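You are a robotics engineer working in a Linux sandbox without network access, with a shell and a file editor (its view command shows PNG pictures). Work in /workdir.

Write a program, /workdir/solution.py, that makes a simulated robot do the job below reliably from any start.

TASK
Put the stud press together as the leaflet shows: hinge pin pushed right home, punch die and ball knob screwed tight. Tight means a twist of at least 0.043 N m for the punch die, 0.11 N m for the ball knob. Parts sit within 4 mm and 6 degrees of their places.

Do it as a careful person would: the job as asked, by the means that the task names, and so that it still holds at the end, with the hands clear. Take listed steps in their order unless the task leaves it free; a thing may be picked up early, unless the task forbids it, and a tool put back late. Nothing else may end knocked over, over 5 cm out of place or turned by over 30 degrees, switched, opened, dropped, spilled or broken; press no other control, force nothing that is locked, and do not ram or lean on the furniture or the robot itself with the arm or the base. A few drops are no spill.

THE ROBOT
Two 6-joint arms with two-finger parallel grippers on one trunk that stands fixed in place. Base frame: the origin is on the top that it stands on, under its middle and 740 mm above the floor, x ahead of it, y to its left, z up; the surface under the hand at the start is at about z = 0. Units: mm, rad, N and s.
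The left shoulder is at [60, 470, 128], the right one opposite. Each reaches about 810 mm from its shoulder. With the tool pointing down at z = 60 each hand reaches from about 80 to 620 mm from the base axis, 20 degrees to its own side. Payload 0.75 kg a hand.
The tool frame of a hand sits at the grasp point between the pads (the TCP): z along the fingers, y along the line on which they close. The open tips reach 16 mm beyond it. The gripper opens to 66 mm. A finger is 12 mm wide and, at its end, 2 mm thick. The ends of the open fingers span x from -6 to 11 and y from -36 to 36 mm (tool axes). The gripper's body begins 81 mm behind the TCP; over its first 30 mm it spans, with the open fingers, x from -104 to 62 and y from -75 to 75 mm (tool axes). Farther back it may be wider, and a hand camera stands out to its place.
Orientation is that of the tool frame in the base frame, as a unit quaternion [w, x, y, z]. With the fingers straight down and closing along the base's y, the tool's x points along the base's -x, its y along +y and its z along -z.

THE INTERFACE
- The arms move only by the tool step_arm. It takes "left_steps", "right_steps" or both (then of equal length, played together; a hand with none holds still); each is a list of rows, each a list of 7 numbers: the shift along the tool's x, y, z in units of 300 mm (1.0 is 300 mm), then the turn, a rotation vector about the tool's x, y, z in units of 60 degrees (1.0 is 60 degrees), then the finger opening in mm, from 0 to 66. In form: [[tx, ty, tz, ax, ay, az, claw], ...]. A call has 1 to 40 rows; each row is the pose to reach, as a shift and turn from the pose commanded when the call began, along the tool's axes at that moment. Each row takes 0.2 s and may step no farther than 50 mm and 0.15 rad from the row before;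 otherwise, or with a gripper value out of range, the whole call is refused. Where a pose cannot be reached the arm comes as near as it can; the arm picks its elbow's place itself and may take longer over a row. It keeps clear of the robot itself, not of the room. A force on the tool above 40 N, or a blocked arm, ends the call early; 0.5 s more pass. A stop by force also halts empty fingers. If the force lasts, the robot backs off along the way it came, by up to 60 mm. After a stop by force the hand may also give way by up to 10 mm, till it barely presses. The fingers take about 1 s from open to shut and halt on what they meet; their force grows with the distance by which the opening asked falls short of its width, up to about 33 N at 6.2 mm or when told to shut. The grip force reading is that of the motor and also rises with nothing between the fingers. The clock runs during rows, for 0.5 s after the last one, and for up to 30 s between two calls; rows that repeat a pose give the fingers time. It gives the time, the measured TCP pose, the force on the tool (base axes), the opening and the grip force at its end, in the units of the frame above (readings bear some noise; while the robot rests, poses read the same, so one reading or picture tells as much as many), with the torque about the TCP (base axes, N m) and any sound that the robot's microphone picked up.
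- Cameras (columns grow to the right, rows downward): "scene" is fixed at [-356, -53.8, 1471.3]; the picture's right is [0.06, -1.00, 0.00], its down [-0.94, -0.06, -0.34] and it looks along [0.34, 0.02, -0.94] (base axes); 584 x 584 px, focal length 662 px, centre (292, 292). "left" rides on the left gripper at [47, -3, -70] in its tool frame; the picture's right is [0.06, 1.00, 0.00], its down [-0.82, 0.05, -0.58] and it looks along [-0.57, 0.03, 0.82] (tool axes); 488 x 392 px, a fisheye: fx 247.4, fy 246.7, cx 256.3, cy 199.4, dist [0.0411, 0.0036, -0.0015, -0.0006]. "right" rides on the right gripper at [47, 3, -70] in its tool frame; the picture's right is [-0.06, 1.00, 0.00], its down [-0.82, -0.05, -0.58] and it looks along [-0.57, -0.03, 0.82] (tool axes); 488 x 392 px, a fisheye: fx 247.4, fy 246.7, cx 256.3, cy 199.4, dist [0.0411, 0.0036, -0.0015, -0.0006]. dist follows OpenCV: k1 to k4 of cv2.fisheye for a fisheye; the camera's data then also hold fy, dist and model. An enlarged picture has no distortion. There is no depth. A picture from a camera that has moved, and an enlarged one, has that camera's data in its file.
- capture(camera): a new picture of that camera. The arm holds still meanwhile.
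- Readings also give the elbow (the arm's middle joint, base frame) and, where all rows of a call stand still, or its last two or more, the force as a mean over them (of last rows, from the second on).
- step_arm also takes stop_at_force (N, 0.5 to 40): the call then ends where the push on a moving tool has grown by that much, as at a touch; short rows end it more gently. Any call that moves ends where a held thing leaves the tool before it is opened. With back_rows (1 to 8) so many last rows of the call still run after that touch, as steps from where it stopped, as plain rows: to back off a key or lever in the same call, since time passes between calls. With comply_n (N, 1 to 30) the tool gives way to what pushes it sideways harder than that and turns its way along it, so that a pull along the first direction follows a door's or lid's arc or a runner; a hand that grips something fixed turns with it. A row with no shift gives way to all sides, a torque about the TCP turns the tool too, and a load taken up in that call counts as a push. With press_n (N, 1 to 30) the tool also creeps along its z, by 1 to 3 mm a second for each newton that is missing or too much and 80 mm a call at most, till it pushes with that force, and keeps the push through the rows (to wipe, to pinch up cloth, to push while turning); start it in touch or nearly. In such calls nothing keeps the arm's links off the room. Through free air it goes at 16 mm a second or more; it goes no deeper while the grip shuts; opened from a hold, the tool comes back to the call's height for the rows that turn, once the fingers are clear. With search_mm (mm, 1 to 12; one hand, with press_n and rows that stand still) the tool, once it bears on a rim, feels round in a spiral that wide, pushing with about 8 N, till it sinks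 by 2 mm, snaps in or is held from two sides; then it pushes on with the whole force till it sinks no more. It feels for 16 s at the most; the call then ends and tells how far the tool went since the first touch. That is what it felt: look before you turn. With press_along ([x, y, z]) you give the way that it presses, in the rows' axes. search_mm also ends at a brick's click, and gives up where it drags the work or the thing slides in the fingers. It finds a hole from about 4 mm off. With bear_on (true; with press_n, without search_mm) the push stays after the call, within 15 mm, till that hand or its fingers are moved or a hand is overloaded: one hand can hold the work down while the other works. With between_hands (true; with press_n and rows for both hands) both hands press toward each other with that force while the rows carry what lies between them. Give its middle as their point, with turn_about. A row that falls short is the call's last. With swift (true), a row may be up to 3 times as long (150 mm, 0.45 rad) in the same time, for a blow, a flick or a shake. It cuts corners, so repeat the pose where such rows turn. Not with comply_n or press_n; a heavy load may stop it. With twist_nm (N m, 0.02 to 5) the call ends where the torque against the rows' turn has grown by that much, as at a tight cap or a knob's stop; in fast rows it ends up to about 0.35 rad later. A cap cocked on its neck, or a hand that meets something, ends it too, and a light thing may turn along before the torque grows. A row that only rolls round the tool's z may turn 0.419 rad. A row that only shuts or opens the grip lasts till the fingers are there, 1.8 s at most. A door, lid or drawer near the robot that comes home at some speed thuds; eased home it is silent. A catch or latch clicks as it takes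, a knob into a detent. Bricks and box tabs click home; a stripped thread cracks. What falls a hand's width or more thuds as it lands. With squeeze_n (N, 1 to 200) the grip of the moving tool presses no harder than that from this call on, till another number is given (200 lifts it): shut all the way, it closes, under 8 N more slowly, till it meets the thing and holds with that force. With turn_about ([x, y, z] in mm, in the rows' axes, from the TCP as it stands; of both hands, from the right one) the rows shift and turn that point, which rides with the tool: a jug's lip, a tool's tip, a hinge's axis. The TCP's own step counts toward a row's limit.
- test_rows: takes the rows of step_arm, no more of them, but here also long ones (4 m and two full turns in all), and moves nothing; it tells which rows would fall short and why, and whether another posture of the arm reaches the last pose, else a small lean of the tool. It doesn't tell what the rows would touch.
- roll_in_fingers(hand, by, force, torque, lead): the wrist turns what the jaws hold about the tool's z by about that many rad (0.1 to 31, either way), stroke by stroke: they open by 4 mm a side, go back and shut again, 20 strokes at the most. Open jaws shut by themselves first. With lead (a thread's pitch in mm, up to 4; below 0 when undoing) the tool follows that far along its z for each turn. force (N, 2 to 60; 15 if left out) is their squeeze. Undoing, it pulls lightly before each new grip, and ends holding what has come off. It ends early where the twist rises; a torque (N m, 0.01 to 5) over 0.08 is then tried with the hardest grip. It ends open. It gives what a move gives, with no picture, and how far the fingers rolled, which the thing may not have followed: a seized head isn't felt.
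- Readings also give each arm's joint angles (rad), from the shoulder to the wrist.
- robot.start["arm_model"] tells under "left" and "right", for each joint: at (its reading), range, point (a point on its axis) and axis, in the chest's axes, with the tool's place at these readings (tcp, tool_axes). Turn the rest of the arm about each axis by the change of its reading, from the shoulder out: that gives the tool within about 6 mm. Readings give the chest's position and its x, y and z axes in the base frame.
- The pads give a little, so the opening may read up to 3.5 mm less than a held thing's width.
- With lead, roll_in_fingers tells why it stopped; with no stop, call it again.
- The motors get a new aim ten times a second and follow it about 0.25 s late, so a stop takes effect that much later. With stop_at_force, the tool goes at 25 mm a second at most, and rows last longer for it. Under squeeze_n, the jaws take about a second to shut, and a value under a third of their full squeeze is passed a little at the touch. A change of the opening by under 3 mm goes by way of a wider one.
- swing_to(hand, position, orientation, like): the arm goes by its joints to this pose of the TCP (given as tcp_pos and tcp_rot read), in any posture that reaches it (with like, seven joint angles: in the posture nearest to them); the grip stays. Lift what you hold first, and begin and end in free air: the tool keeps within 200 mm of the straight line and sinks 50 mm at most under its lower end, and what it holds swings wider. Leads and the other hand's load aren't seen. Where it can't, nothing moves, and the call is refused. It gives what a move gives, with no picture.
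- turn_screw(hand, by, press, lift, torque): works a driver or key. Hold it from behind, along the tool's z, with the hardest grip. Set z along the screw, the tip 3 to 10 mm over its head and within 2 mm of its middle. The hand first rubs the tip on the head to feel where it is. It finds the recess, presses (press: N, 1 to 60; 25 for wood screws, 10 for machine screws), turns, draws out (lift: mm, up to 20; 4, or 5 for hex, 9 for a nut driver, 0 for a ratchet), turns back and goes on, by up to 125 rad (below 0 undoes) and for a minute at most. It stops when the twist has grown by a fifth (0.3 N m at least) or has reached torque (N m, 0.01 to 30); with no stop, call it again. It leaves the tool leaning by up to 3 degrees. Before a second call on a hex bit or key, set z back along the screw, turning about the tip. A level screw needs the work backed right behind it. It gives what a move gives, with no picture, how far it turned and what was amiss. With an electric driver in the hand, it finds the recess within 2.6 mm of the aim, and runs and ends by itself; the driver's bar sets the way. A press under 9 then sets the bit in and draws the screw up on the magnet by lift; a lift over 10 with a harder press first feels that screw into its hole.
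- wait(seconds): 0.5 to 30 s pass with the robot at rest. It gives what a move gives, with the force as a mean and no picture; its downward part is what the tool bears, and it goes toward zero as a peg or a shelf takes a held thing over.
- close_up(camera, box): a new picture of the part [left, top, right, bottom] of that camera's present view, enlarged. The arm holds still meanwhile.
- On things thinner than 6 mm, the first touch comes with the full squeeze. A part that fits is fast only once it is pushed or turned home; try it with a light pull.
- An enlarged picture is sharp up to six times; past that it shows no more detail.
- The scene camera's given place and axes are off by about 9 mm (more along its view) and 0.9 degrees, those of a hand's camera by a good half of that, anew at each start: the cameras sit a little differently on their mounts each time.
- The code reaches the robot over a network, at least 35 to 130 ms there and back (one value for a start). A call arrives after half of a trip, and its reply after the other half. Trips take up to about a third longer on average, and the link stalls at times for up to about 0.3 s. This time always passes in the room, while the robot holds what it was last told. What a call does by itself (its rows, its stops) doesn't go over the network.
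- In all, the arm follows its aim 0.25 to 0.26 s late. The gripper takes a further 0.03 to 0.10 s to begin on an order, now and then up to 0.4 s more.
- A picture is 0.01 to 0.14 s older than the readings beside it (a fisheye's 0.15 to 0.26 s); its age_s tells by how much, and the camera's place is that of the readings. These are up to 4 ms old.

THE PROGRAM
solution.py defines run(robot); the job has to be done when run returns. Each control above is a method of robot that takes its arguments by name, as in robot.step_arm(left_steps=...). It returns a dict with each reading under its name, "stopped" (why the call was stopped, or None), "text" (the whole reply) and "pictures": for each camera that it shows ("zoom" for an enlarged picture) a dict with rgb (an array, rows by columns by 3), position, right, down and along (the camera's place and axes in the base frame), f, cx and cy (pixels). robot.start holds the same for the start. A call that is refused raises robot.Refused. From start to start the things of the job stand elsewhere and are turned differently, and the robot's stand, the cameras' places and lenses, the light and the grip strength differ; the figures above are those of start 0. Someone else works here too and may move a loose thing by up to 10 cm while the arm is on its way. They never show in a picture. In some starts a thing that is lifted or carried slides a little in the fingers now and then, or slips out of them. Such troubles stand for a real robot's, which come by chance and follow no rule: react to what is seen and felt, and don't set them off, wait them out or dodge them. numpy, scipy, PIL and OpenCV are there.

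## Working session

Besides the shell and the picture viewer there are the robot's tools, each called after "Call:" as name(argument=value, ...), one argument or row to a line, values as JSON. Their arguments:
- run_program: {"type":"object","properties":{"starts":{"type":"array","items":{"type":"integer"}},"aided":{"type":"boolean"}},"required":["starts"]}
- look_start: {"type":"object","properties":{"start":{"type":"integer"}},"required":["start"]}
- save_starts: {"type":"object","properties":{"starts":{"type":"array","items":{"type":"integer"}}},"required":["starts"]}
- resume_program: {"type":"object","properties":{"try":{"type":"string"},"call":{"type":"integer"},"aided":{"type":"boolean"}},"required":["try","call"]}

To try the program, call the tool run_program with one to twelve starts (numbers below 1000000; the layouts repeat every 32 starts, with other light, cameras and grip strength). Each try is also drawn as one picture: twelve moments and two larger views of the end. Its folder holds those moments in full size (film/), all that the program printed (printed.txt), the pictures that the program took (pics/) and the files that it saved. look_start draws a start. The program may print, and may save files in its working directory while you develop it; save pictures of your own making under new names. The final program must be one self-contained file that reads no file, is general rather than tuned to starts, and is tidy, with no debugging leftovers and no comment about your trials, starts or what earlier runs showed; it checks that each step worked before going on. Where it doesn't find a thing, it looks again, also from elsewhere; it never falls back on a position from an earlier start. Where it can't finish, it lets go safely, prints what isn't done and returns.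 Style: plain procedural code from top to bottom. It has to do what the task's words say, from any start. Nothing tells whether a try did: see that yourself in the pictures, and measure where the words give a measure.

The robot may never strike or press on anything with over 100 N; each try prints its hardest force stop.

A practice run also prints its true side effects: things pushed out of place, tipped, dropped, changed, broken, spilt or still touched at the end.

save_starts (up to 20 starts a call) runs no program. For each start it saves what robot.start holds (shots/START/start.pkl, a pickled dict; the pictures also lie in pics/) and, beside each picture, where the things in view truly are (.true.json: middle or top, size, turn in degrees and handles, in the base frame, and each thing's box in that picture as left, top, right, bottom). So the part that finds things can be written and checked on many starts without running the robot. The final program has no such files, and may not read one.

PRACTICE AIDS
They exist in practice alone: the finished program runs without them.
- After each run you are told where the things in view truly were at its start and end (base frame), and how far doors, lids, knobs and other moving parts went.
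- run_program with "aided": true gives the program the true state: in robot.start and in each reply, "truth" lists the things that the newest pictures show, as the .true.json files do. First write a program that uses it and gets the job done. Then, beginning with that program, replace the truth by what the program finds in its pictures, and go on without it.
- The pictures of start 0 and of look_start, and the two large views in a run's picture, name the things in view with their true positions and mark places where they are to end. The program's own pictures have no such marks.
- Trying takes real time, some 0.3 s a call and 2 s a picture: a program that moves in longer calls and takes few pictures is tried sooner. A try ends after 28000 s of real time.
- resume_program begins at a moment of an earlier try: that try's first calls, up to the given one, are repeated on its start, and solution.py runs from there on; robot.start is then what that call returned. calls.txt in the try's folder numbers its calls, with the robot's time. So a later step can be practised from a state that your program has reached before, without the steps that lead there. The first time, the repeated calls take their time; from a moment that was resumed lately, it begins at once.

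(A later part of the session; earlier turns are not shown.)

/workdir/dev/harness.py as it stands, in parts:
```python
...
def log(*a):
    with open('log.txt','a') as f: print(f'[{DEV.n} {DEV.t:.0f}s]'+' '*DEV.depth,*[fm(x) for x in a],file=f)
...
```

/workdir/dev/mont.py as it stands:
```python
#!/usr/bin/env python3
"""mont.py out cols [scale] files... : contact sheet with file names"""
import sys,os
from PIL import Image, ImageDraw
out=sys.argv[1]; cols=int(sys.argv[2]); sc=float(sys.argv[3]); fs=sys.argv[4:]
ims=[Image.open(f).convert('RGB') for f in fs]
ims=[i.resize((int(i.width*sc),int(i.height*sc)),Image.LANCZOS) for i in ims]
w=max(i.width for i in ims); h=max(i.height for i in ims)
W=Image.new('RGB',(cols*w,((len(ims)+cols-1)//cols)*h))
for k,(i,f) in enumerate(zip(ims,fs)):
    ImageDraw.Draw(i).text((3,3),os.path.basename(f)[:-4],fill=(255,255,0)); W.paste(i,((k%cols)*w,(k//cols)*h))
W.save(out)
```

```bash
cd /workdir && sed -n 374,436p runs/056_start247/log.txt; cat dev/harness.py | sed -n 1,140p; cat dev/tools.py; cat dev/regauge.py
```

```text
[621 1354s]  >> thread_in left 38.6 [9] [[[161.1, 1.9, 198.3], [221.8, 62.8, 198.3]], 20]
[622 1354s]        fit frame [622] 0.93 moved [1.4, -0.2, -0.5, 0.0, -0.2, -0.0]
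[622 1354s]   anchors_for ['pin', [0.15], '']
[622 1354s]        fit pin [622] 0.82 moved [-3.2, 0.5, 3.4, -1.2, 1.2, -1.0]
[622 1354s]   gauge pin aside 5.2 gap 53.5 tilt 1.9 lag [-1.4 -0.4 -1.8] fingers 14.6
[627 1360s]   hover pin aside 2.2 gap 41.5 tilt 0.2 lag [-0.8  0.7 -1.8] fingers 14.6
[628 1360s]        fit frame [628] 0.96 moved [-0.1, 0.5, 0.8, -0.0, 0.1, 0.1]
[628 1360s]   anchors_for ['pin', [0.15], '']
[628 1360s]        fit pin [628] 0.84 moved [-3.9, 1.2, 4.6, -3.2, 3.2, -2.6]
[628 1360s]   gauge pin aside 3.3 gap 41.7 tilt 3.1 lag [-0.8  0.7 -1.8] fingers 14.6
[633 1366s]   hover pin aside 3.3 gap 42.2 tilt 0.1 lag [-1.6  0.5 -2.8] fingers 14.6
[634 1366s]        fit frame [634] 0.9 moved [0.6, 0.5, 1.3, -0.0, 0.1, 0.0]
[634 1366s]   anchors_for ['pin', [0.15], '']
[634 1366s]        fit pin [634] 0.74 moved [-5.1, 1.5, 5.4, -3.9, 3.9, -3.3]
[634 1366s]        fit pin [634] 0.81 moved [-4.7, 3.1, 6.8, -4.0, 4.2, -2.3]
[634 1366s]   gauge pin aside 3.8 gap 41.9 tilt 1.4 lag [-1.6  0.5 -2.8] fingers 14.6
[639 1371s]   hover pin aside 0.4 gap 43.2 tilt 1.3 lag [-0.6 -0.   0. ] fingers 14.6
[640 1373s]   probe [False, 'pin aside 3.3 gap 39.4 tilt 1.1 lag [-1.8 -9.8  1.5] fingers 14.6']
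[642 1375s]        fit frame [642] 0.86 moved [1.1, 1.0, -0.2, -0.1, 0.1, 0.0]
[642 1375s]   anchors_for ['pin', [0.15], '']
[642 1375s]        fit pin [642] 0.87 moved [-5.9, -0.2, 6.3, -4.1, 4.0, -3.3]
[642 1375s]   gauge pin aside 3.8 gap 42.0 tilt 0.8 lag [-0.7  0.  -0.7] fingers 14.6
[647 1380s]   hover pin aside 1.1 gap 41.8 tilt 0.1 lag [0.1 0.  0.4] fingers 14.6
[648 1380s]        fit frame [648] 0.88 moved [-0.3, 0.2, -0.1, -0.1, 0.2, 0.0]
[648 1380s]   anchors_for ['pin', [0.15], '']
[648 1380s]        fit pin [648] 0.69 moved [-3.5, -0.5, 3.9, -2.0, 2.0, -1.7]
[648 1380s]        fit pin [648] 0.75 moved [0.4, 1.0, -0.5, 4.1, -4.1, 3.4]
[648 1380s]   gauge pin aside 4.3 gap 43.2 tilt 3.3 lag [0.1 0.  0.4] fingers 14.6
[653 1386s]   hover pin aside 1.3 gap 43.4 tilt 0.0 lag [-0.4  0.2 -0.5] fingers 14.6
[654 1386s]        fit frame [654] 0.99 moved [0.2, 0.9, -0.2, 0.0, 0.1, 0.0]
[654 1386s]   anchors_for ['pin', [0.15], '']
[654 1386s]        fit pin [654] 0.81 moved [-4.6, 1.5, 6.8, -4.1, 4.1, -3.4]
[654 1386s]   gauge pin aside 4.7 gap 43.8 tilt 3.4 lag [-0.4  0.2 -0.5] fingers 14.6
[658 1391s]   hover pin aside 0.5 gap 42.4 tilt 0.4 lag [ 0.6 -0.  -0.5] fingers 14.6
[662 1395s]   hover pin aside 2.2 gap 42.9 tilt 0.3 lag [-0.1 -0.4  0.1] fingers 14.6
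[663 1397s]   probe [False, 'pin aside 6.4 gap 39.3 tilt 1.3 lag [-2.6 -9.5  2.1] fingers 14.8']
[665 1399s]        fit frame [665] 0.87 moved [0.3, 1.3, -1.6, -0.0, 0.1, 0.0]
[665 1399s]   anchors_for ['pin', [0.15], '']
[665 1399s]        fit pin [665] 0.73 moved [-4.6, -0.8, 6.6, -3.1, 3.0, -2.5]
[665 1399s]        fit pin [665] 0.71 moved [-4.6, -0.8, 6.6, -3.0, 3.0, -2.5]
[665 1399s]   gauge pin aside 7.1 gap 42.5 tilt 3.0 lag [1.  0.1 0.3] fingers 14.6
[666 1401s]   hover pin aside 0.5 gap 42.9 tilt 0.2 lag [-0.2 -0.3  0.3] fingers 14.6
[667 1401s]        fit frame [667] 0.93 moved [-1.8, 0.9, 0.1, -0.0, 0.2, 0.0]
[667 1401s]   anchors_for ['pin', [0.15], '']
[667 1401s]        fit pin [667] 0.58 moved [-3.0, 1.2, 4.0, -2.1, 2.1, -1.9]
[667 1401s]        fit pin [667] 0.72 moved [-3.8, -20.5, -14.6, 9.8, -9.8, 8.7]
[667 1401s]   gauge pin aside 26.3 gap 29.2 tilt 21.6 lag [-0.2 -0.3  0.3] fingers 14.6
[668 1405s]   hover pin aside 0.4 gap 42.9 tilt 0.0 lag [-0.4 -0.3 -0.1] fingers 14.6
[669 1405s]        fit frame [669] 0.18 moved [0.5, -0.5, 1.0, 0.0, 0.0, -0.0]
[669 1405s]   anchors_for ['pin', [1.5], '']
[669 1405s]        fit pin [669] 0.76 moved [4.4, -6.4, -14.1, 9.0, -9.1, 7.4]
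[669 1405s]   gauge pin aside 16.2 gap 41.4 tilt 14.8 lag [-0.4 -0.3 -0.1] fingers 14.6
[674 1412s]   hover pin aside 0.9 gap 43.6 tilt 0.2 lag [ 0.4 -0.4  0.4] fingers 14.6
[679 1417s]   hover pin aside 2.8 gap 42.2 tilt 0.2 lag [-0.5 -0.  -1. ] fingers 14.6
[680 1419s]   probe [True, 'pin aside 2.9 gap 30.4 tilt 0.3 lag [ 0.8 -0.8  3.4] fingers 14.6']
[680 1419s]  thread_in pin aside 2.9 gap 30.4 tilt 0.3 lag [ 0.8 -0.8  3.4] fingers 14.6
[681 1426s]  work_pin_in pin aside 8.4 gap 17.2 tilt 1.8 lag [ 1.2 -0.   1.4] fingers 14.6
[682 1433s]  work_pin_in pin aside 8.4 gap 3.6 tilt 1.6 lag [1.  0.4 0.7] fingers 14.6
[682 1433s]  >> let_go left
[684 1435s]      > step_arm {} None ['heard: thud']
[685 1437s]  >> let_go right
[688 1441s]      > step_arm {} None ['heard: thud']
[688 1441s]  >> locate lever

import sys,traceback
DEV=SimpleNamespace(n=0,t=0,truth={},last=None,t0=time.time(),depth=0,cps=0)
def fm(x):
    if isinstance(x,(float,np.floating)): return round(float(x),2)
    if isinstance(x,np.ndarray): return x.round(1).tolist() if x.size<8 else 'at'+str(x[:3,3].round(1).tolist()) if x.shape==(4,4) else f'<{x.shape}>'
    if isinstance(x,(list,tuple)): return [fm(y) for y in x] if len(x)<14 else '<list>'
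    if isinstance(x,dict): return '<d>'
    if isinstance(x,SimpleNamespace): return '<g>'
    if isinstance(x,np.bool_): return bool(x)
    return x
def log(*a):
    with open('log.txt','a') as f: print(f'[{DEV.n} {DEV.t:.0f}s]'+' '*DEV.depth,*[fm(x) for x in a],file=f)
NAMES={'stud press frame':'frame','cup die':'cup','return spring':'spring','press lever':'lever','hinge pin':'pin','punch die':'punch','ball knob':'knob','stud press leaflet':'leaflet'}
def _note(r):
    for t in r.get('truth') or []: DEV.truth[NAMES.get(t['name'],t['name'])]=t
    if 't' in r: DEV.t=r['t']
    DEV.last=r
def extra(r): return [l for l in r['text'].split('\n') if l and not l.strip().startswith(('stops so far','left_','right_','chest','t:','left joints','right joints'))]
class Proxy:
    def __init__(s,r): s.r=r; s.start=r.start; s.Refused=r.Refused; _note(r.start)
    def __getattr__(s,k):
        def f(**kw):
            if DEV.t>DEV.max_t: raise Abort('out of time')
            DEV.n+=1
            try: r=getattr(s.r,k)(**kw)
            except s.Refused as e: log('REFUSED',k,e,chain()); raise
            _note(r)
            if 'left_tcp_pos' in r:
                with open('moves.pkl','ab') as f: pickle.dump((DEV.n,k,kw,{a:b for a,b in r.items() if a not in('pictures','truth','text')}),f)
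            if k not in('capture','close_up') and (extra(r) or r.get('stopped')): log('   >',k,str({a:b for a,b in kw.items() if 'steps' not in a}),r.get('stopped'),str([x for x in extra(r) if not r.get('stopped') or r['stopped'][:30] not in x]))
            return r
        return f
def chain(): return '>'.join(f.name for f in traceback.extract_stack() if f.name in globals() and f.name not in('run','finish','assemble','chain','g'))
class Abort(BaseException): pass
DEV.max_setbacks=12; DEV.max_t=3000; DEV.setbacks=0
def _sb(s,m):
    Exception.__init__(s,m); log('!!! SETBACK',m,chain()); DEV.setbacks+=1
    if DEV.setbacks>=DEV.max_setbacks: raise Abort('too many setbacks')
Setback.__init__=_sb
_as_view=as_view
def as_view(hand,picture):
    v=_as_view(hand,picture); v['n']=DEV.n
    os.makedirs('views',exist_ok=True)
    pickle.dump(dict(v,rgb=picture['rgb'],truth=dict(DEV.truth),world=dict(world),arms={h:dict(vars(a)) for h,a in arms.items()}),open(f'views/{DEV.n:04d}.pkl','wb'))
    return v
def checkpoint(tag,**more):
    pickle.dump(dict(n=DEV.n,arms={h:vars(a) for h,a in arms.items()},world=world,survey=vars(survey),truth=DEV.truth,more=more,mounted=list(mounted),mislaid=mislaid),open(f'cp_{tag}.pkl','wb')); log('CHECKPOINT',tag,'call',DEV.n,'real',round(time.time()-DEV.t0),'cpu',round(time.process_time()))
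def restore(path):
    d=pickle.load(open(path,'rb')); DEV.n=d['n']; DEV.truth=d['truth']
    for h in HANDS: vars(arms[h]).update(d['arms'][h])
    world.clear(); world.update(d['world']); vars(survey).update(d['survey']); mounted[:]=d.get('mounted',[]); mislaid.update(d.get('mislaid',{}))
    return d['more']
def st(h,tag='',ref=None):
    a=arms[h]; T=tool_pose(h); F=world['frame']
    log(tag,h[0],'tcp(frame)',apply(inv(F),T[:3,3]).round(1),'lag',(offset(T,tool_pose(h,a.goal))*[1,1,1,57,57,57]).round(1),'F',(a.force@F[:3,:3]).round(1),'T',(a.torque@F[:3,:3]).round(2),'gap',a.gap,a.squeeze)
def true_frame():
    t=DEV.truth['frame']; return standing(*t['centre'][:2],0,(t['yaw']-90)*DEG)@inv(FRAME_MIDDLE)
def start(robot,cp=None):
    link.robot=Proxy(robot)
    if 'left_tcp_pos' in robot.start: take_readings(robot.start)
    S=pickle.load(open(os.path.dirname(cp)+'/lens.pkl','rb')) if cp else {h:{k:v for k,v in robot.start['pictures'][h].items() if k!='rgb'} for h in HANDS}
    DEV.lens=S; pickle.dump(S,open('lens.pkl','wb'))
    if cp:
        m=restore(cp)
        if "left_tcp_pos" in robot.start: take_readings(robot.start)
        return m
    for h in HANDS: as_view(h,robot.start['pictures'][h])
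def report(h):
    log(h,'offs',(arms[h].errors[JOINT_LINKS]*57.3).round(2),'mount',(arms[h].errors[-6:]*[1,1,1,57,57,57]).round(1),'frame err',(offset(true_frame(),world['frame'])[[0,1,5]]*[1,1,57]).round(1) if 'frame' in DEV.truth else '',str([(round(float(s['share']),2),round(float(s['misfit']),1)) for s in survey.sightings if s['hand']==h]))
def tr(n):
    if n not in DEV.truth or 'frame' not in DEV.truth: return ''
    t=DEV.truth[n]; return f"TRUE {t['centre']} in frame {apply(inv(true_frame()),t['centre']).round(1).tolist()} yaw {t['yaw']} tilt {t['tilt']}"
def rel(*names):
    link.robot.capture(camera='scene')
    for n in names: log('   ',n,tr(n))
def held(h):
    a=arms[h]
    if not a.held: return ''
    o=off_place(a.held,held_pose(h)); return f"{a.held} aside {o[0]:.1f} gap {o[1]:.1f} tilt {o[2]/DEG:.1f} lag {(offset(tool_pose(h),tool_pose(h,a.goal))[:3]@world['frame'][:3,:3]).round(1)} fingers {a.gap}"
def traced(name,after=lambda r,*a,**k: r,enter=False):
    f=globals()[name]
    def g(*a,**k):
        if enter: log('>>',name,*[x for x in a if not isinstance(x,(np.ndarray,SimpleNamespace)) or getattr(x,'size',99)<4]); DEV.depth+=1
        try: r=f(*a,**k)
        finally: DEV.depth-=enter
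        if after: log(name,after(r,*a,**k))
        return r
    globals()[name]=g
    for k_,v in STEPS.items():
        if v is f: STEPS[k_]=g
def where(n):
    if n not in world: return None
    o=off_place(n,world[n]) if n in PLACES else (99,0,0)
    return (apply(world[n],MODELS[n]['middle']),'z',world[n][:3,2].round(2).tolist(),f'aside {o[0]:.1f} gap {o[1]:.1f} tilt {o[2]/DEG:.1f}' if o[0]<25 else '',tr(n))
traced('spot',lambda r,n,*a,**k:str((n,[(round(float(x[1]),2),round(float(x[2]),2),apply(x[3],MODELS[n]['middle']).round().tolist()) for x in r[:2]])))
traced('look_closely',lambda r,n,*a:(n,r,where(n)))
traced('inspect',lambda r,n,*a:(n,r,where(n)))
traced('still_there',lambda r,n,*a:(n,r))
traced('search_frame',lambda r,*a:(r,round(float(survey.sightings[-1]['share']),2) if r else '',(world['frame']@PIVOT)[:2,3] if r else '',azimuth(world['frame'][:3,0])/DEG if r else ''))
traced('choose_grasp',lambda r,n,T:(n,r[0],(r[2].price,r[2].opening,'tool z',r[1][:3,2]) if r[2] else ''))
traced('plan_frame',lambda r:(r[0],r[1]/DEG,r[2]))
traced('take',lambda r,h,*a:(arms[h].gap,arms[h].squeeze),True)
traced('gauge',lambda r,h,*a,**k:held(h))
traced('hover',lambda r,h,*a,**k:held(h))
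traced('feed',lambda r,h,*a,**k:held(h))
traced('work_pin_in',lambda r,h,*a,**k:held(h))
traced('thread_in',lambda r,h,*a,**k:held(h),True)
traced('slot_lever',lambda r,h,*a,**k:held(h),True)
traced('roll',lambda r,h,a,*b,**k:(h,a,'q5',arms[h].q[5],'T',float(arms[h].torque@tool_pose(h)[:3,2]),'gap',arms[h].gap,arms[h].squeeze,'tcp',apply(inv(world['frame']),tool_pose(h)[:3,3])))
traced('gap_seen'); traced('ram_lift'); traced('show_hole',lambda r,h:r/DEG); traced('circle',lambda r,h,t,a,rad:(h,rad))
traced('find_hole',lambda r,*a:None if r is None else r.round(2).tolist())
for _n in 'make_room seek set_frame drag_frame turn_frame restage put_down locate screw_home clear_hands let_go bring fit_cup fit_spring fit_ram fit_punch fit_lever fit_pin fit_knob straighten_lever last_touches reach_for_knob'.split(): traced(_n,None,True)
def checkpointed(name,tag):
    f=globals()[name]
    def g(*a,**k):
        r=f(*a,**k); DEV.cps+=1; checkpoint(tag(*a)); return r
    globals()[name]=g
_look_round=look_round
def look_round():
    first='leaflet' not in world; _look_round()
    if first: report('left'); report('right'); checkpoint('seen')
checkpointed('set_frame',lambda:'frame')
_note_frame=note_frame
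def note_frame(T):
    _note_frame(T)
    if sys._getframe(1).f_code.co_name=='assemble': checkpoint(mounted[-1])
_home_in=home_in
def home_in(name,views,guesses,shifts,doubt,cameras=None,slack=1.0):
    T,sh=_home_in(name,views,guesses,shifts,doubt,cameras,slack)
    if len(views)<=2:
        log('     fit',name,[v['n'] for v in views],round(float(sh),2),'moved',(offset(guesses[0],T)*[1,1,1,57,57,57]).round(1))
        os.makedirs('fits',exist_ok=True)
        for v,c in zip(views,cameras or [camera_pose(v) for v in views]): cv2.imwrite(f'fits/{v["n"]:04d}_{name}.jpg',draw(v,c,[(MODELS[name],T)],1,scr=screens(v,[name])))
    return T,sh
_settle=settle
def settle(hand,target,within=0.8,tries=6,weights=(1,1,1),pivot=np.eye(4)):
    n=DEV.n; m0=offset(tool_pose(hand)@pivot,target@pivot); r=_settle(hand,target,within,tries,weights,pivot); m=offset(tool_pose(hand)@pivot,target@pivot)
    with open('settle.txt','a') as f: print(n,hand[0],within,tries,DEV.n-n,r,round(norm(m0[:3]*weights),1),round(norm(m[:3]*weights),1),arms[hand].drag.round(2),file=f)
    return r
import pickle,os,time
np.set_printoptions(precision=2,suppress=True,linewidth=170)
def draw(view,camera,items,sc=1,found=True,scr=()):
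    im=np.clip(view['rgb'],0,255).astype(np.uint8)[...,::-1].copy(); im=cv2.resize(im,None,fx=sc,fy=sc,interpolation=cv2.INTER_CUBIC)
    for model,T in items:
        P,_,_=contour(model,apply(inv(T),camera[:3,3])); uv=project(view,apply(inv(camera)@T,P))
        if found:
            m,r,s,e=edge_terms(view,camera,model,T,3,scr)
            for u in e[s>0.15]: cv2.circle(im,tuple(np.round(((u+.5)*sc-.5)*8).astype(int)),6,(0,255,0),-1,cv2.LINE_AA,3)
        for u in uv[in_picture(view,uv)]: cv2.circle(im,tuple(np.round(((u+.5)*sc-.5)*8).astype(int)),5,(0,0,255),-1,cv2.LINE_AA,3)
    return im
def sheet(ims,cols,fn='/tmp/m.png'):
    h=max(i.shape[0] for i in ims); w=max(i.shape[1] for i in ims); W=np.zeros((h*((len(ims)+cols-1)//cols),w*cols,3),np.uint8)
    for k,i in enumerate(ims): W[k//cols*h:k//cols*h+i.shape[0],k%cols*w:k%cols*w+i.shape[1]]=i
    cv2.imwrite(fn,W)
def toview(pic): return dict(rgb=cv2.GaussianBlur(pic['rgb'].astype(np.float32),(0,0),0.6),lens={k:v for k,v in pic.items() if k!='rgb'})
def campose(pic): return pose(np.stack([pic['right'],pic['down'],pic['along']],1),pic['position'])
def rect(view,C,O,U,V,ur,vr,sc=4,grid=10):
    u=np.arange(ur[0],ur[1],1/sc); v=np.arange(vr[1],vr[0],-1/sc); uu,vv=np.meshgrid(u,v)
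    X=np.array(O)+uu[...,None]*np.array(U)+vv[...,None]*np.array(V)
    m=project(view,apply(inv(C),X)).astype(np.float32); im=cv2.remap(np.clip(view['rgb'],0,255).astype(np.uint8)[...,::-1].copy(),m,None,cv2.INTER_CUBIC)
    o=im.copy()
    for g in range(int(np.ceil(ur[0]/grid))*grid,int(ur[1]),grid):
        x=int((g-ur[0])*sc); cv2.line(o,(x,0),(x,9999),(0,255,255),1)
        if g%(2*grid)==0: [cv2.putText(i,str(g),(x+2,12),0,0.4,(0,0,255),1) for i in (im,o)]
    for g in range(int(np.ceil(vr[0]/grid))*grid,int(vr[1]),grid):
        y=int((vr[1]-g)*sc); cv2.line(o,(0,y),(9999,y),(0,255,255),1)
        if g%(2*grid)==0: [cv2.putText(i,str(g),(2,y-2),0,0.4,(0,0,255),1) for i in (im,o)]
    return cv2.addWeighted(im,0.75,o,0.25,0)
exec(open('/workdir/dev/core.py').read())
import re
def cases(names):
  for run in sorted(glob.glob('runs/049_*')+glob.glob('runs/05*_*')):
    run=run[5:]
    if not os.path.exists(f'runs/{run}/cp_frame.pkl'): continue
    L=open(f'runs/{run}/log.txt').read().split('\n'); c={}
    for i,l in enumerate(L):
        m=re.search(r' gauge (\w+) aside',l) or re.search(r'SETBACK the (\w+) cannot be made',l)
        if not m or m.group(1) not in names: continue
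        name=m.group(1); c[name]=c.get(name,0)+1
        if c[name]>3: continue
        ns=[eval(re.search(r'fit \w+ (\[.*?\])',x).group(1)) for x in L[i-3:i] if f'fit {name}' in x][-1]
        yield run,name,ns
def replay(run,name,ns):
    setcp(run,'frame'); V=[load(run,n) for n in ns]
    mounted[:]=[n for n in PLACES if n in world and off_place(n,world[n])[0]<8 and abs(off_place(n,world[n])[1])<5]
    hand=[h for h in HANDS if arms[h].held==name][0]
    try: gauge(hand,V)
    except Setback: return None
    t=V[-1]['truth']; TF=inv(tframe(V[-1]))
    return apply(inv(world['frame'])@held_pose(hand),MODELS[name]['middle'])-apply(TF,t[name]['centre'])
if __name__=='__main__':
    E={}
    for run,name,ns in cases(sys.argv[1].split(',')):
        t0=time.time(); e=replay(run,name,ns); E.setdefault(name,[]).append((run,ns,e,time.time()-t0))
    for name,l in E.items():
        e=np.array([x[2] for x in l if x[2] is not None]); med=np.median(e,0)
        print(name,len(l),'median',med.round(1),'rms',np.sqrt(((e-med)**2).mean(0)).round(2),'t',round(np.mean([x[3] for x in l]),2))
        for x in l:
            if x[2] is None or norm(x[2]-med)>2: print('   ',x[0],x[1],None if x[2] is None else (x[2]-med).round(1))
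```

```bash
cd /workdir && cat src/g_sight.py | sed -n 1,246p | head -150; grep -n "def home_in" -A45 src/*.py | cut -d- -f3- | head -70
```

```text
# ---------------------------------------------------------------- looking, and learning the arms' errors

CAMERA = shift(47, 0, -70) @ turn(EY, -35 * DEG) @ turn(EZ, np.pi / 2)
ARM_NOISE = np.diag([0.25] * 3 + [0.0012] * 3) ** 2
survey = SimpleNamespace(sightings=[], stands=[], doubt=np.diag(np.tile(ARM_DOUBT, 2) ** 2))


def as_view(hand, picture):
    """A picture with the posture in which it was taken."""
    arm = arms[hand]
    told = pose(np.stack([picture["right"], picture["down"], picture["along"]], 1), picture["position"])
    lens = {key: picture[key] for key in ("f", "fy", "cx", "cy", "dist", "model") if key in picture}
    if not hasattr(arm, "mount"):
        arm.mount = inv(ideal_pose(hand, arm.q)) @ pose(rotation(rotvec(told)), told[:3, 3])
        arm.lens, arm.size = lens, np.array(picture["rgb"].shape[1::-1])
    return dict(rgb=balanced(picture["rgb"], arm.greens), lens=lens, hand=hand, q=arm.q, gap=arm.gap)


def snap(hand):
    return as_view(hand, link.robot.capture(camera=hand)["pictures"][hand])


def zoom(hand, points, radius):
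    """An enlarged picture of the balls round the points."""
    arm = arms[hand]
    X = apply(inv(tool_pose(hand) @ mount_pose(hand)), np.atleast_2d(points))
    uv, reach = project(dict(lens=arm.lens), X), arm.lens["f"] * radius / norm(X)[:, None]
    low, high = (uv - reach).min(0), (uv + reach).max(0)
    half = np.clip(max(high - low) / 2, 42, 190)
    middle = np.clip((low + high) / 2, half, arm.size - half)
    box = np.round([*middle - half, *middle + half]).tolist()
    return as_view(hand, link.robot.close_up(camera=hand, box=box)["pictures"]["zoom"])


def mount_pose(hand):
    return nudge(arms[hand].mount, arms[hand].errors[-6:])


def camera_pose(view):
    return tool_pose(view["hand"], view["q"]) @ mount_pose(view["hand"])


def camera_rates(view, point):
    """The camera's pose, and how each of the arm's errors moves a point that it sees."""
    T, rates = chain_pose(view["hand"], view["q"], arms[view["hand"]].errors)
    camera = T @ mount_pose(view["hand"])
    from_camera = carry(point - camera[:3, 3])
    rates = np.hstack([carry(point - T[:3, 3]) @ rates, from_camera @ np.kron(np.eye(2), T[:3, :3])])
    both = np.zeros((6, len(survey.doubt)))
    first = HANDS.index(view["hand"]) * len(ARM_DOUBT)
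    both[:, first:first + len(ARM_DOUBT)] = rates
    return camera, both, from_camera @ ARM_NOISE @ from_camera.T


def stand_rates(index):
    """How x, y and yaw of one of the frame's stands move it."""
    rates = np.zeros((6, len(survey.doubt)))
    rates[[0, 1, 5], 2 * len(ARM_DOUBT) + 3 * index + np.arange(3)] = 1
    return rates


def new_stand(T, mm, rad):
    """Notes that the frame now stands near T."""
    survey.stands.append(np.array([T[0, 3], T[1, 3], azimuth(T[:3, 0])]))
    survey.doubt = np.pad(survey.doubt, (0, 3))
    survey.doubt[-3:, -3:] = np.diag([mm, mm, rad]) ** 2
    note_frame(standing(T[0, 3], T[1, 3], 0, azimuth(T[:3, 0])))


def adjust():
    """Finds the errors of both arms and the frame's stands that explain all sightings best."""
    belief = 1 / np.append(np.tile(ARM_DOUBT, 2), [100, 100, 1] * len(survey.stands)) ** 2
    for _ in range(4):
        A = np.diag(belief)
        b = -belief * np.pad(np.append(*(arms[hand].errors for hand in HANDS)), (0, 3 * len(survey.stands)))
        for seen in survey.sightings:
            x, y, yaw = survey.stands[seen["stand"]]
            T = standing(x, y, 0, yaw)
            camera, rates, noise = camera_rates(seen, T[:3, 3])
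            rates = stand_rates(seen["stand"]) - rates
            miss = offset(T, camera @ seen["pose"])
            weight = np.linalg.solve(np.eye(6) + seen["gained"] @ noise, seen["gained"])
            weight = weight / (1 + seen.get("misfit", 0) / 30)
            A, b = A + rates.T @ weight @ rates, b + rates.T @ weight @ miss
            seen["terms"] = rates, miss, weight
        survey.doubt = np.linalg.inv(A)
        step = survey.doubt @ b
        for seen in survey.sightings:
            rates, miss, weight = seen.pop("terms")
            seen["misfit"] = (miss - rates @ step) @ weight @ (miss - rates @ step)
        for hand, part in zip(HANDS, step[:2 * len(ARM_DOUBT)].reshape(2, -1)):
            arms[hand].errors = arms[hand].errors + part
        survey.stands = list(survey.stands + step[2 * len(ARM_DOUBT):].reshape(-1, 3))
    x, y, yaw = survey.stands[-1]
    note_frame(standing(x, y, 0, yaw))


def screens(view, skip=()):
    """What may hide a thing in the view: the fingers, what they hold, the other arm and the known things."""
    arm, solids = arms[view["hand"]], finger_solids(view["gap"])
    if arm.held and arm.held not in skip:
        solids += placed(MODELS[arm.held]["solids"], arm.grip)
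    solids = placed(solids, tool_pose(view["hand"], view["q"])) + ROOM[2:]
    for name, T in world.items():
        if name not in skip:
            solids += placed(MODELS[name]["solids"], T)
    return solids + arm_solids(other(view["hand"]), skip)


def outline_score(view, camera, tinted, model, T, shifts, reach):
    """For T moved by each shift: how much more of the tint lies just inside its outline than outside."""
    points, _, out = contour(model, apply(inv(T), camera[:3, 3]))
    every = len(points) // 100 + 1
    points, out = apply(T, points[::every]), out[::every] @ T[:3, :3].T
    sides = points + shifts[:, None] + np.reshape([-reach, reach], (2, 1, 1, 1)) * out
    uv = project(view, apply(inv(camera), sides.reshape(-1, 3)).reshape(sides.shape))
    inside, outside = sample(tinted, uv)
    return np.mean((inside - outside) * in_picture(view, uv[1]), -1)


def grid(span, pitch, T=np.eye(4), levels=(0,)):
    """Shifts that cover a square in the xy plane of T, at each of the levels."""
    steps = np.arange(-(span // pitch), span // pitch + 1) * pitch
    return np.stack(np.meshgrid(steps, steps, levels), -1).reshape(-1, 3) @ T[:3, :3].T


def facing(camera, point):
    """A pose whose xy plane lies across the camera's line of sight to the point."""
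    return aimed(point - camera[:3, 3], (0.3, 0.5, 0.7))


def outline_search(view, model, guesses, span):
    """Each guess shifted over the table to where its outline suits the model's tint best; the best first."""
    camera, tinted = camera_pose(view), cv2.GaussianBlur(model["tint"](view["rgb"]), (0, 0), 2.0)
    found = []
    for T in guesses:
        for shifts, reach in ((grid(span, 10), 6.3), (grid(16, 4), 4.3)):
            scores = outline_score(view, camera, tinted, model, T, shifts, reach)
            T = moved(T, *shifts[scores.argmax()])
        found.append((scores.max(), T))
    return [T for _, T in sorted(found, key=lambda item: -item[0])]


def fit_frame(view, T):
    """Fits the frame's outline in the view, starting from T. Returns a sighting."""
    camera, rates, noise = camera_rates(view, T[:3, 3])
    rates = stand_rates(len(survey.stands) - 1) - rates
    doubt = 2 * (rates @ survey.doubt @ rates.T + noise)
src/h_search.py:145:def home_in(name, views, guesses, shifts, doubt, cameras=None, slack=1.0):
    """Fits a thing in the views, from the best of all guesses and shifts. Returns its pose and the share found."""
    model, cameras = MODELS[name], cameras or [camera_pose(view) for view in views]
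    solids, scores = [screens(view, [name]) for view in views], []
    for T in guesses:
        sums, counts = zip(*(outline_match(*seen, model, T, shifts, 1.6) for seen in zip(views, cameras, solids)))
        scores.append(np.sum(sums, 0) / (sum(counts) + 20) * (1 - 0.01 * norm(shifts)))
    order = np.argsort(-np.max(scores, 1))
    starts = [(k, scores[k].argmax()) for k in order[:3]]
    for _ in range(3 * (name in PARTS)):
        apart = norm(shifts[:, None] - shifts[[i for _, i in starts]]).min(1) > 2.4
        starts += [(order[0], np.argmax(np.where(apart, scores[order[0]], -1)))] * int(apart.any())
    fits = [fit_edges(views, cameras, solids, model, moved(guesses[k], *shifts[i]), doubt, (2.5, 1.8, 1.2, 0.8, 0.6),
                      slack, guesses[0]) for k, i in starts]
    T, _, share = max(fits, key=lambda fit: fit[2])
    return T, share


def resting(name, tilt, height, step=360):
    """Poses of a thing tilted about its y with its middle over the origin, turned in steps of so many degrees."""
    T = turn(EY, tilt * DEG) @ shift(*-MODELS[name]["middle"])
    return list(shift(0, 0, height) @ turn(EZ, np.arange(0, 360, step) * DEG) @ T)


# How each thing rests where it was laid out, on ground of which heights.
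RESTS = {"die tray": (list(turn(EZ, np.arange(0, 360, 4) * DEG)), [0]),
         "lever tray": (list(turn(EZ, np.arange(0, 360, 4) * DEG)), [0]),
         "cup": ([shift(0, 0, -15)], [46]), "spring": ([np.eye(4)], [46]), "ram": ([np.eye(4)], [0, 6]),
         "punch": (resting("punch", 180, 15.5), [0, 6]), "lever": (resting("lever", 0, 5, 3), [18]),
         "pin": (resting("pin", 87, 7, 12), [0, 6, 10]), "knob": ([shift(0, 0, 15)], [0, 6])}

# How a part may come to lie when it has fallen, and on what.
FALLEN = {"cup": resting("cup", 90, 11, 15) + resting("cup", 180, 14.4) + [np.eye(4)],
          "spring": resting("spring", 90, 11.1, 15)[:12],
          "ram": resting("ram", 86.4, 11, 6) + resting("ram", 180, 47.9), "punch": resting("punch", 90, 7.6, 15),
          "lever": resting("lever", 180, 5, 3), "pin": [], "knob": []}
GROUNDS = [0, 6, 11, 16, 46]


def uneven(name, T):
    """Tells whether a thing at T may be tilted by what it lies on."""
    return abs(T[2, 2]) < 0.7 if name != "lever" else name in mislaid or abs(T[2, 3] - 23) > 3 or T[2, 2] < 0.999


def rest_doubt(name, T):
    """How far a thing that was seen roughly may be from where it seemed to be."""
```

```bash
cd /workdir && python3 dev/mont.py /tmp/m.png 3 1 runs/056_start247/fits/0628_pin.jpg runs/056_start247/fits/0648_pin.jpg runs/056_start247/fits/0654_pin.jpg runs/056_start247/fits/0665_pin.jpg runs/056_start247/fits/0667_pin.jpg runs/056_start247/fits/0669_pin.jpg
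cat > /tmp/wide.py <<'E'
import glob,re
for f in sorted(glob.glob('/workdir/runs/04[5-9]_*/log.txt')+glob.glob('/workdir/runs/05*/log.txt')):
    L=open(f).read().split('\n')
    for i,l in enumerate(L):
        m=re.search(r' gauge (\w+) aside',l)
        if m and i>2 and f'fit {m.group(1)}' in L[i-1] and f'fit {m.group(1)}' in L[i-2] and L[i-1].split()[0]==L[i-2].split()[0]:
            a,b=[re.search(r'(\[[\d, ]+\]) ([\d.]+) moved (.*)',x) for x in L[i-2:i]]
            if float(b.group(2))>float(a.group(2))+0.1: print(f.split('/')[3],m.group(1),a.group(1),a.group(2),b.group(2),a.group(3),b.group(3))
E
python3 /tmp/wide.py
```

```text
046_start0 lever [475, 477] 0.66 0.81 [0.8, 2.2, 0.8, 0.0, -0.3, -0.6] [0.7, 2.2, 0.8, -0.6, 0.5, -0.7]
046_start14 spring [193, 194] 0.62 0.76 [-0.3, 0.6, 0.3, 0.1, -0.1, 0.0] [-3.5, -2.2, 1.5, -5.5, 8.9, 0.3]
047_start10 lever [543] 0.2 0.42 [-3.0, -4.3, 0.0, -1.3, 1.4, 3.3] [-19.0, -29.9, 8.4, -10.6, 12.9, 29.0]
047_start10 lever [549] 0.63 0.77 [2.3, 6.3, -3.9, 0.8, -0.6, -2.9] [10.8, 18.4, -2.8, 4.8, -2.2, -13.0]
047_start10 knob [824, 825] 0.53 0.65 [-0.4, 1.3, 0.2, 0.0, -0.0, 0.0] [0.1, 1.3, 1.4, 0.0, 0.0, -0.0]
047_start12 ram [170, 171] 0.6 0.87 [1.6, -4.6, -2.5, -1.3, -0.7, 0.2] [1.4, -5.2, -2.3, -2.6, -0.4, 1.1]
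047_start13 punch [301] 0.42 0.54 [1.1, -0.9, -3.3, 3.6, 4.4, 0.0] [1.2, -0.9, -3.5, 12.9, 15.8, -0.0]
047_start15 knob [531, 532] 0.44 0.61 [0.7, 1.3, -1.6, -0.0, 0.0, -0.0] [0.9, 0.3, -0.6, -0.0, 0.0, 0.0]
047_start15 knob [597, 598] 0.48 0.66 [0.2, 1.4, -1.1, -0.0, 0.0, 0.0] [0.3, 0.4, -0.1, -0.0, -0.0, -0.0]
047_start2 lever [456] 0.6 0.75 [0.2, -1.4, -0.5, -0.9, 1.4, 2.7] [5.8, -6.4, -0.1, -0.6, 1.4, 1.8]
047_start2 pin [484] 0.72 0.89 [-0.4, -0.4, -1.8, 1.1, -1.3, 0.1] [-0.4, -0.2, -0.6, 0.6, -0.7, -0.2]
047_start6 pin [384] 0.69 0.79 [-0.1, 0.5, 0.7, -0.1, 0.1, -0.2] [-1.3, -0.2, 0.8, -1.5, 1.5, -2.1]
047_start6 pin [409] 0.68 0.79 [0.0, 0.7, 1.0, -0.8, 0.8, -0.6] [6.2, 9.4, 3.8, 3.4, -3.4, 4.4]
047_start6 pin [428] 0.54 0.69 [-4.0, 1.7, 4.3, 0.2, -0.2, 0.1] [-4.6, 3.2, 5.9, -1.0, 1.0, -1.4]
047_start6 pin [434] 0.63 0.83 [-0.7, 0.8, 3.1, -1.4, 1.6, -1.1] [-2.5, 10.3, 17.6, -14.2, 15.5, -11.3]
047_start8 pin [560] 0.6 0.71 [-0.8, 1.2, 1.4, -1.3, 1.6, -0.8] [-0.7, 1.0, 1.1, 1.2, -1.8, 1.4]
049_start10 ram [152, 153] 0.67 0.9 [-2.9, -1.0, -0.5, 0.4, 0.9, 0.3] [-3.1, -1.3, -0.5, -0.7, 1.1, 0.8]
049_start8 ram [218, 219] 0.6 0.85 [-2.1, -2.1, 0.7, -0.6, 0.7, 0.7] [-2.0, -2.9, 1.0, -1.2, 0.9, 1.1]
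049_start8 pin [446] 0.71 0.81 [-0.2, -1.4, -1.0, 0.0, -0.1, 0.2] [-0.7, -3.0, -2.5, -2.2, 2.5, -1.1]
050_start14 punch [253] 0.54 0.83 [-1.1, 0.6, -1.5, -0.1, 0.0, -0.0] [-1.1, 0.6, -2.7, -2.3, 2.5, 0.2]
050_start14 knob [510, 512] 0.69 0.81 [-1.9, -1.5, -1.0, -0.0, 0.0, 0.0] [-1.9, -1.6, -1.2, -0.3, 0.2, 0.4]
050_start34 pin [436] 0.61 0.72 [-1.2, 2.3, 3.0, -2.1, 2.8, -1.5] [-2.1, -2.8, -4.6, -1.4, 1.9, -1.2]
050_start34 pin [442] 0.67 0.79 [-1.7, 1.6, 2.8, -2.1, 2.8, -1.6] [-1.7, 1.8, 2.8, -1.9, 2.4, -2.0]
050_start36 punch [243, 244] 0.47 0.58 [-2.4, -2.8, 2.5, 0.6, -0.7, -0.0] [-4.1, -4.4, -0.4, 3.8, -3.9, 0.0]
050_start36 lever [438] 0.74 0.88 [-6.4, -1.8, -2.0, -1.4, 1.2, 2.9] [-7.4, -1.4, -2.4, -1.9, 2.0, 2.7]
050_start42 ram [164, 165] 0.74 0.9 [1.5, 0.1, -0.4, -0.3, -1.0, -0.4] [1.7, 0.5, -0.4, 0.5, -1.3, -0.9]
050_start44 spring [142, 143] 0.56 0.68 [-0.0, 0.2, 0.5, -0.2, 0.3, -0.0] [-0.0, -0.4, 2.0, 1.0, -0.8, 0.2]
050_start47 punch [206] 0.58 0.9 [0.5, 0.6, 0.4, -0.1, 0.1, -0.0] [0.5, 0.6, -1.2, -1.8, 1.2, -0.2]
051_start65 punch [311, 312] 0.44 0.55 [4.4, 3.9, -2.5, -1.1, 0.9, 0.0] [4.4, 3.8, -2.3, 1.9, -1.0, 0.0]
051_start68 ram [164, 165] 0.67 0.81 [-0.1, 0.2, -0.3, 0.0, -0.1, -0.0] [-0.0, 0.2, -1.6, 0.1, 0.1, 0.0]
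051_start70 pin [437] 0.39 0.9 [2.3, 4.1, 3.9, -3.5, 4.0, -3.0] [9.0, 6.3, -3.0, -1.2, 1.4, -1.0]
052_start102 ram [187, 188] 0.55 0.69 [-0.9, 0.5, 3.3, 0.0, -0.2, -0.1] [-0.4, 3.3, 2.4, 2.0, -0.8, -1.2]
052_start105 lever [485, 487] 0.71 0.9 [1.7, 3.1, 1.1, 0.6, -0.5, -1.4] [1.6, 3.1, 1.3, -0.3, 0.4, -1.6]
052_start108 pin [1057] 0.72 0.89 [2.1, -1.9, -2.2, 1.0, -1.4, 0.7] [2.4, -2.1, -1.9, 0.7, -1.9, 2.5]
052_start108 pin [1060] 0.67 0.92 [1.5, -2.3, -2.4, 1.0, -1.4, 0.6] [1.9, -2.6, -1.3, 0.2, -1.1, 2.3]
052_start109 ram [352, 353] 0.71 0.89 [-0.6, 0.1, -0.3, -0.0, -0.0, -0.0] [-0.4, 0.4, -1.3, 0.1, -0.1, -0.1]
052_start96 punch [348] 0.71 0.89 [-0.5, 1.0, -1.4, -0.1, 0.1, -0.0] [-0.2, 1.1, -0.7, -1.1, 1.5, 0.1]
052_start98 spring [237, 238] 0.59 0.76 [0.4, 0.7, 0.0, -0.6, 1.0, 0.0] [-1.4, -0.6, 0.4, -3.2, 4.4, 0.1]
053_start16 ram [166, 167] 0.29 0.84 [-0.7, -1.9, -2.3, -1.0, 0.7, -0.2] [-19.8, -23.3, 5.2, -14.8, 12.6, -0.9]
053_start18 ram [222, 223] 0.63 0.9 [6.1, -9.5, 1.3, -6.4, -5.2, -0.1] [3.5, 0.1, 2.2, -0.5, -3.7, -1.8]
053_start18 punch [327, 328] 0.26 0.48 [0.0, 0.5, -3.3, 0.8, -0.7, -0.0] [7.6, 8.6, 12.5, 0.1, 0.1, 0.0]
053_start19 ram [211, 212] 0.65 0.78 [0.6, -0.6, -0.1, -0.7, -0.4, 0.1] [0.7, -0.5, -1.7, -0.5, -0.4, 0.1]
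053_start20 ram [238, 239] 0.58 0.79 [-0.5, 2.0, 0.1, 1.1, 0.7, -0.1] [-0.4, 2.2, -2.1, 1.2, 0.9, -0.1]
053_start26 pin [412] 0.42 0.73 [-4.4, -0.5, 2.7, 1.0, -1.4, 0.3] [-5.6, 1.5, 3.1, 0.8, -1.1, -2.5]
053_start26 pin [418] 0.48 0.6 [-3.6, 0.3, 4.2, -0.9, 1.1, -0.5] [-0.5, -0.4, -6.7, 8.8, -10.9, 3.1]
053_start26 pin [433] 0.51 0.7 [-4.7, -0.1, 3.8, -0.6, 0.8, -0.4] [0.9, -1.0, -9.0, 10.6, -14.5, 5.6]
053_start26 pin [439] 0.48 0.9 [-3.6, -0.2, 3.5, 0.7, -0.9, 0.5] [-4.9, 1.8, 2.8, 0.3, -2.1, -2.4]
053_start26 pin [457] 0.57 0.73 [-0.6, -1.2, -6.8, 5.6, -7.7, 3.3] [-0.6, -1.4, -7.7, 8.2, -11.1, 4.0]
053_start26 pin [463] 0.51 0.88 [-3.5, 1.4, 5.9, -1.5, 2.0, -1.1] [-4.8, 1.3, 2.3, 0.5, -1.9, -2.1]
053_start26 pin [480] 0.53 0.72 [-3.1, 0.1, 2.6, 0.6, -0.8, 0.5] [-3.7, 2.0, 2.5, 1.0, -1.8, -1.6]
053_start26 pin [486] 0.45 0.61 [-3.3, 1.2, 5.7, -1.6, 2.0, -0.9] [-4.5, 3.6, 6.7, -2.0, 2.4, -3.1]
053_start26 pin [499] 0.56 0.69 [-5.2, -0.3, 1.8, 0.2, -0.2, -0.1] [-6.0, -5.5, -7.3, 1.3, -1.5, -0.7]
053_start26 pin [503] 0.45 0.78 [-3.3, -0.2, 2.0, 0.6, -0.8, 0.5] [-4.0, 1.2, 1.9, 1.0, -1.5, -1.6]
053_start27 pin [439] 0.71 0.81 [-2.2, -1.0, 0.3, 0.3, -0.4, -0.1] [-2.4, -0.8, 0.3, 0.5, -0.8, -0.8]
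054_start143 ram [191, 192] 0.65 0.9 [-2.2, -0.2, 0.2, 1.3, 1.5, 0.4] [-2.1, -1.4, 0.7, -0.9, 1.2, 1.1]
054_start43 ram [192, 193] 0.69 0.86 [-7.9, 5.4, -1.6, 3.6, 3.9, 0.6] [-7.9, 5.0, -1.8, 2.0, 3.5, 1.3]
054_start48 punch [227, 228] 0.36 0.56 [0.4, 0.4, -4.7, 2.2, -1.9, -0.0] [2.9, 3.6, -6.9, -1.8, 1.2, -0.0]
054_start49 ram [217, 218] 0.67 0.8 [-2.4, 0.8, -3.6, 0.3, 0.5, 0.2] [-2.5, 0.3, -11.0, -0.5, 0.6, 0.6]
054_start50 ram [201, 202] 0.7 0.88 [-2.5, 3.6, -0.1, 1.0, 0.8, -0.0] [0.1, -0.4, -1.0, -1.9, -1.1, 0.4]
056_start227 ram [228, 229] 0.72 0.94 [-1.7, -1.2, -0.5, 1.5, 1.6, 0.2] [-1.8, -1.7, -0.5, -0.9, 1.2, 0.9]
056_start243 ram [183, 184] 0.71 0.84 [0.1, 0.1, -0.0, -0.1, -0.1, -0.0] [-0.1, 0.3, -3.0, -0.4, -0.3, 0.1]
056_start247 pin [667] 0.58 0.72 [-3.0, 1.2, 4.0, -2.1, 2.1, -1.9] [-3.8, -20.5, -14.6, 9.8, -9.8, 8.7]
056_start248 ram [181, 182] 0.48 0.82 [3.1, -0.4, -0.0, -1.3, -1.5, -0.2] [3.5, 0.5, -0.1, 1.0, -1.6, -1.3]
```

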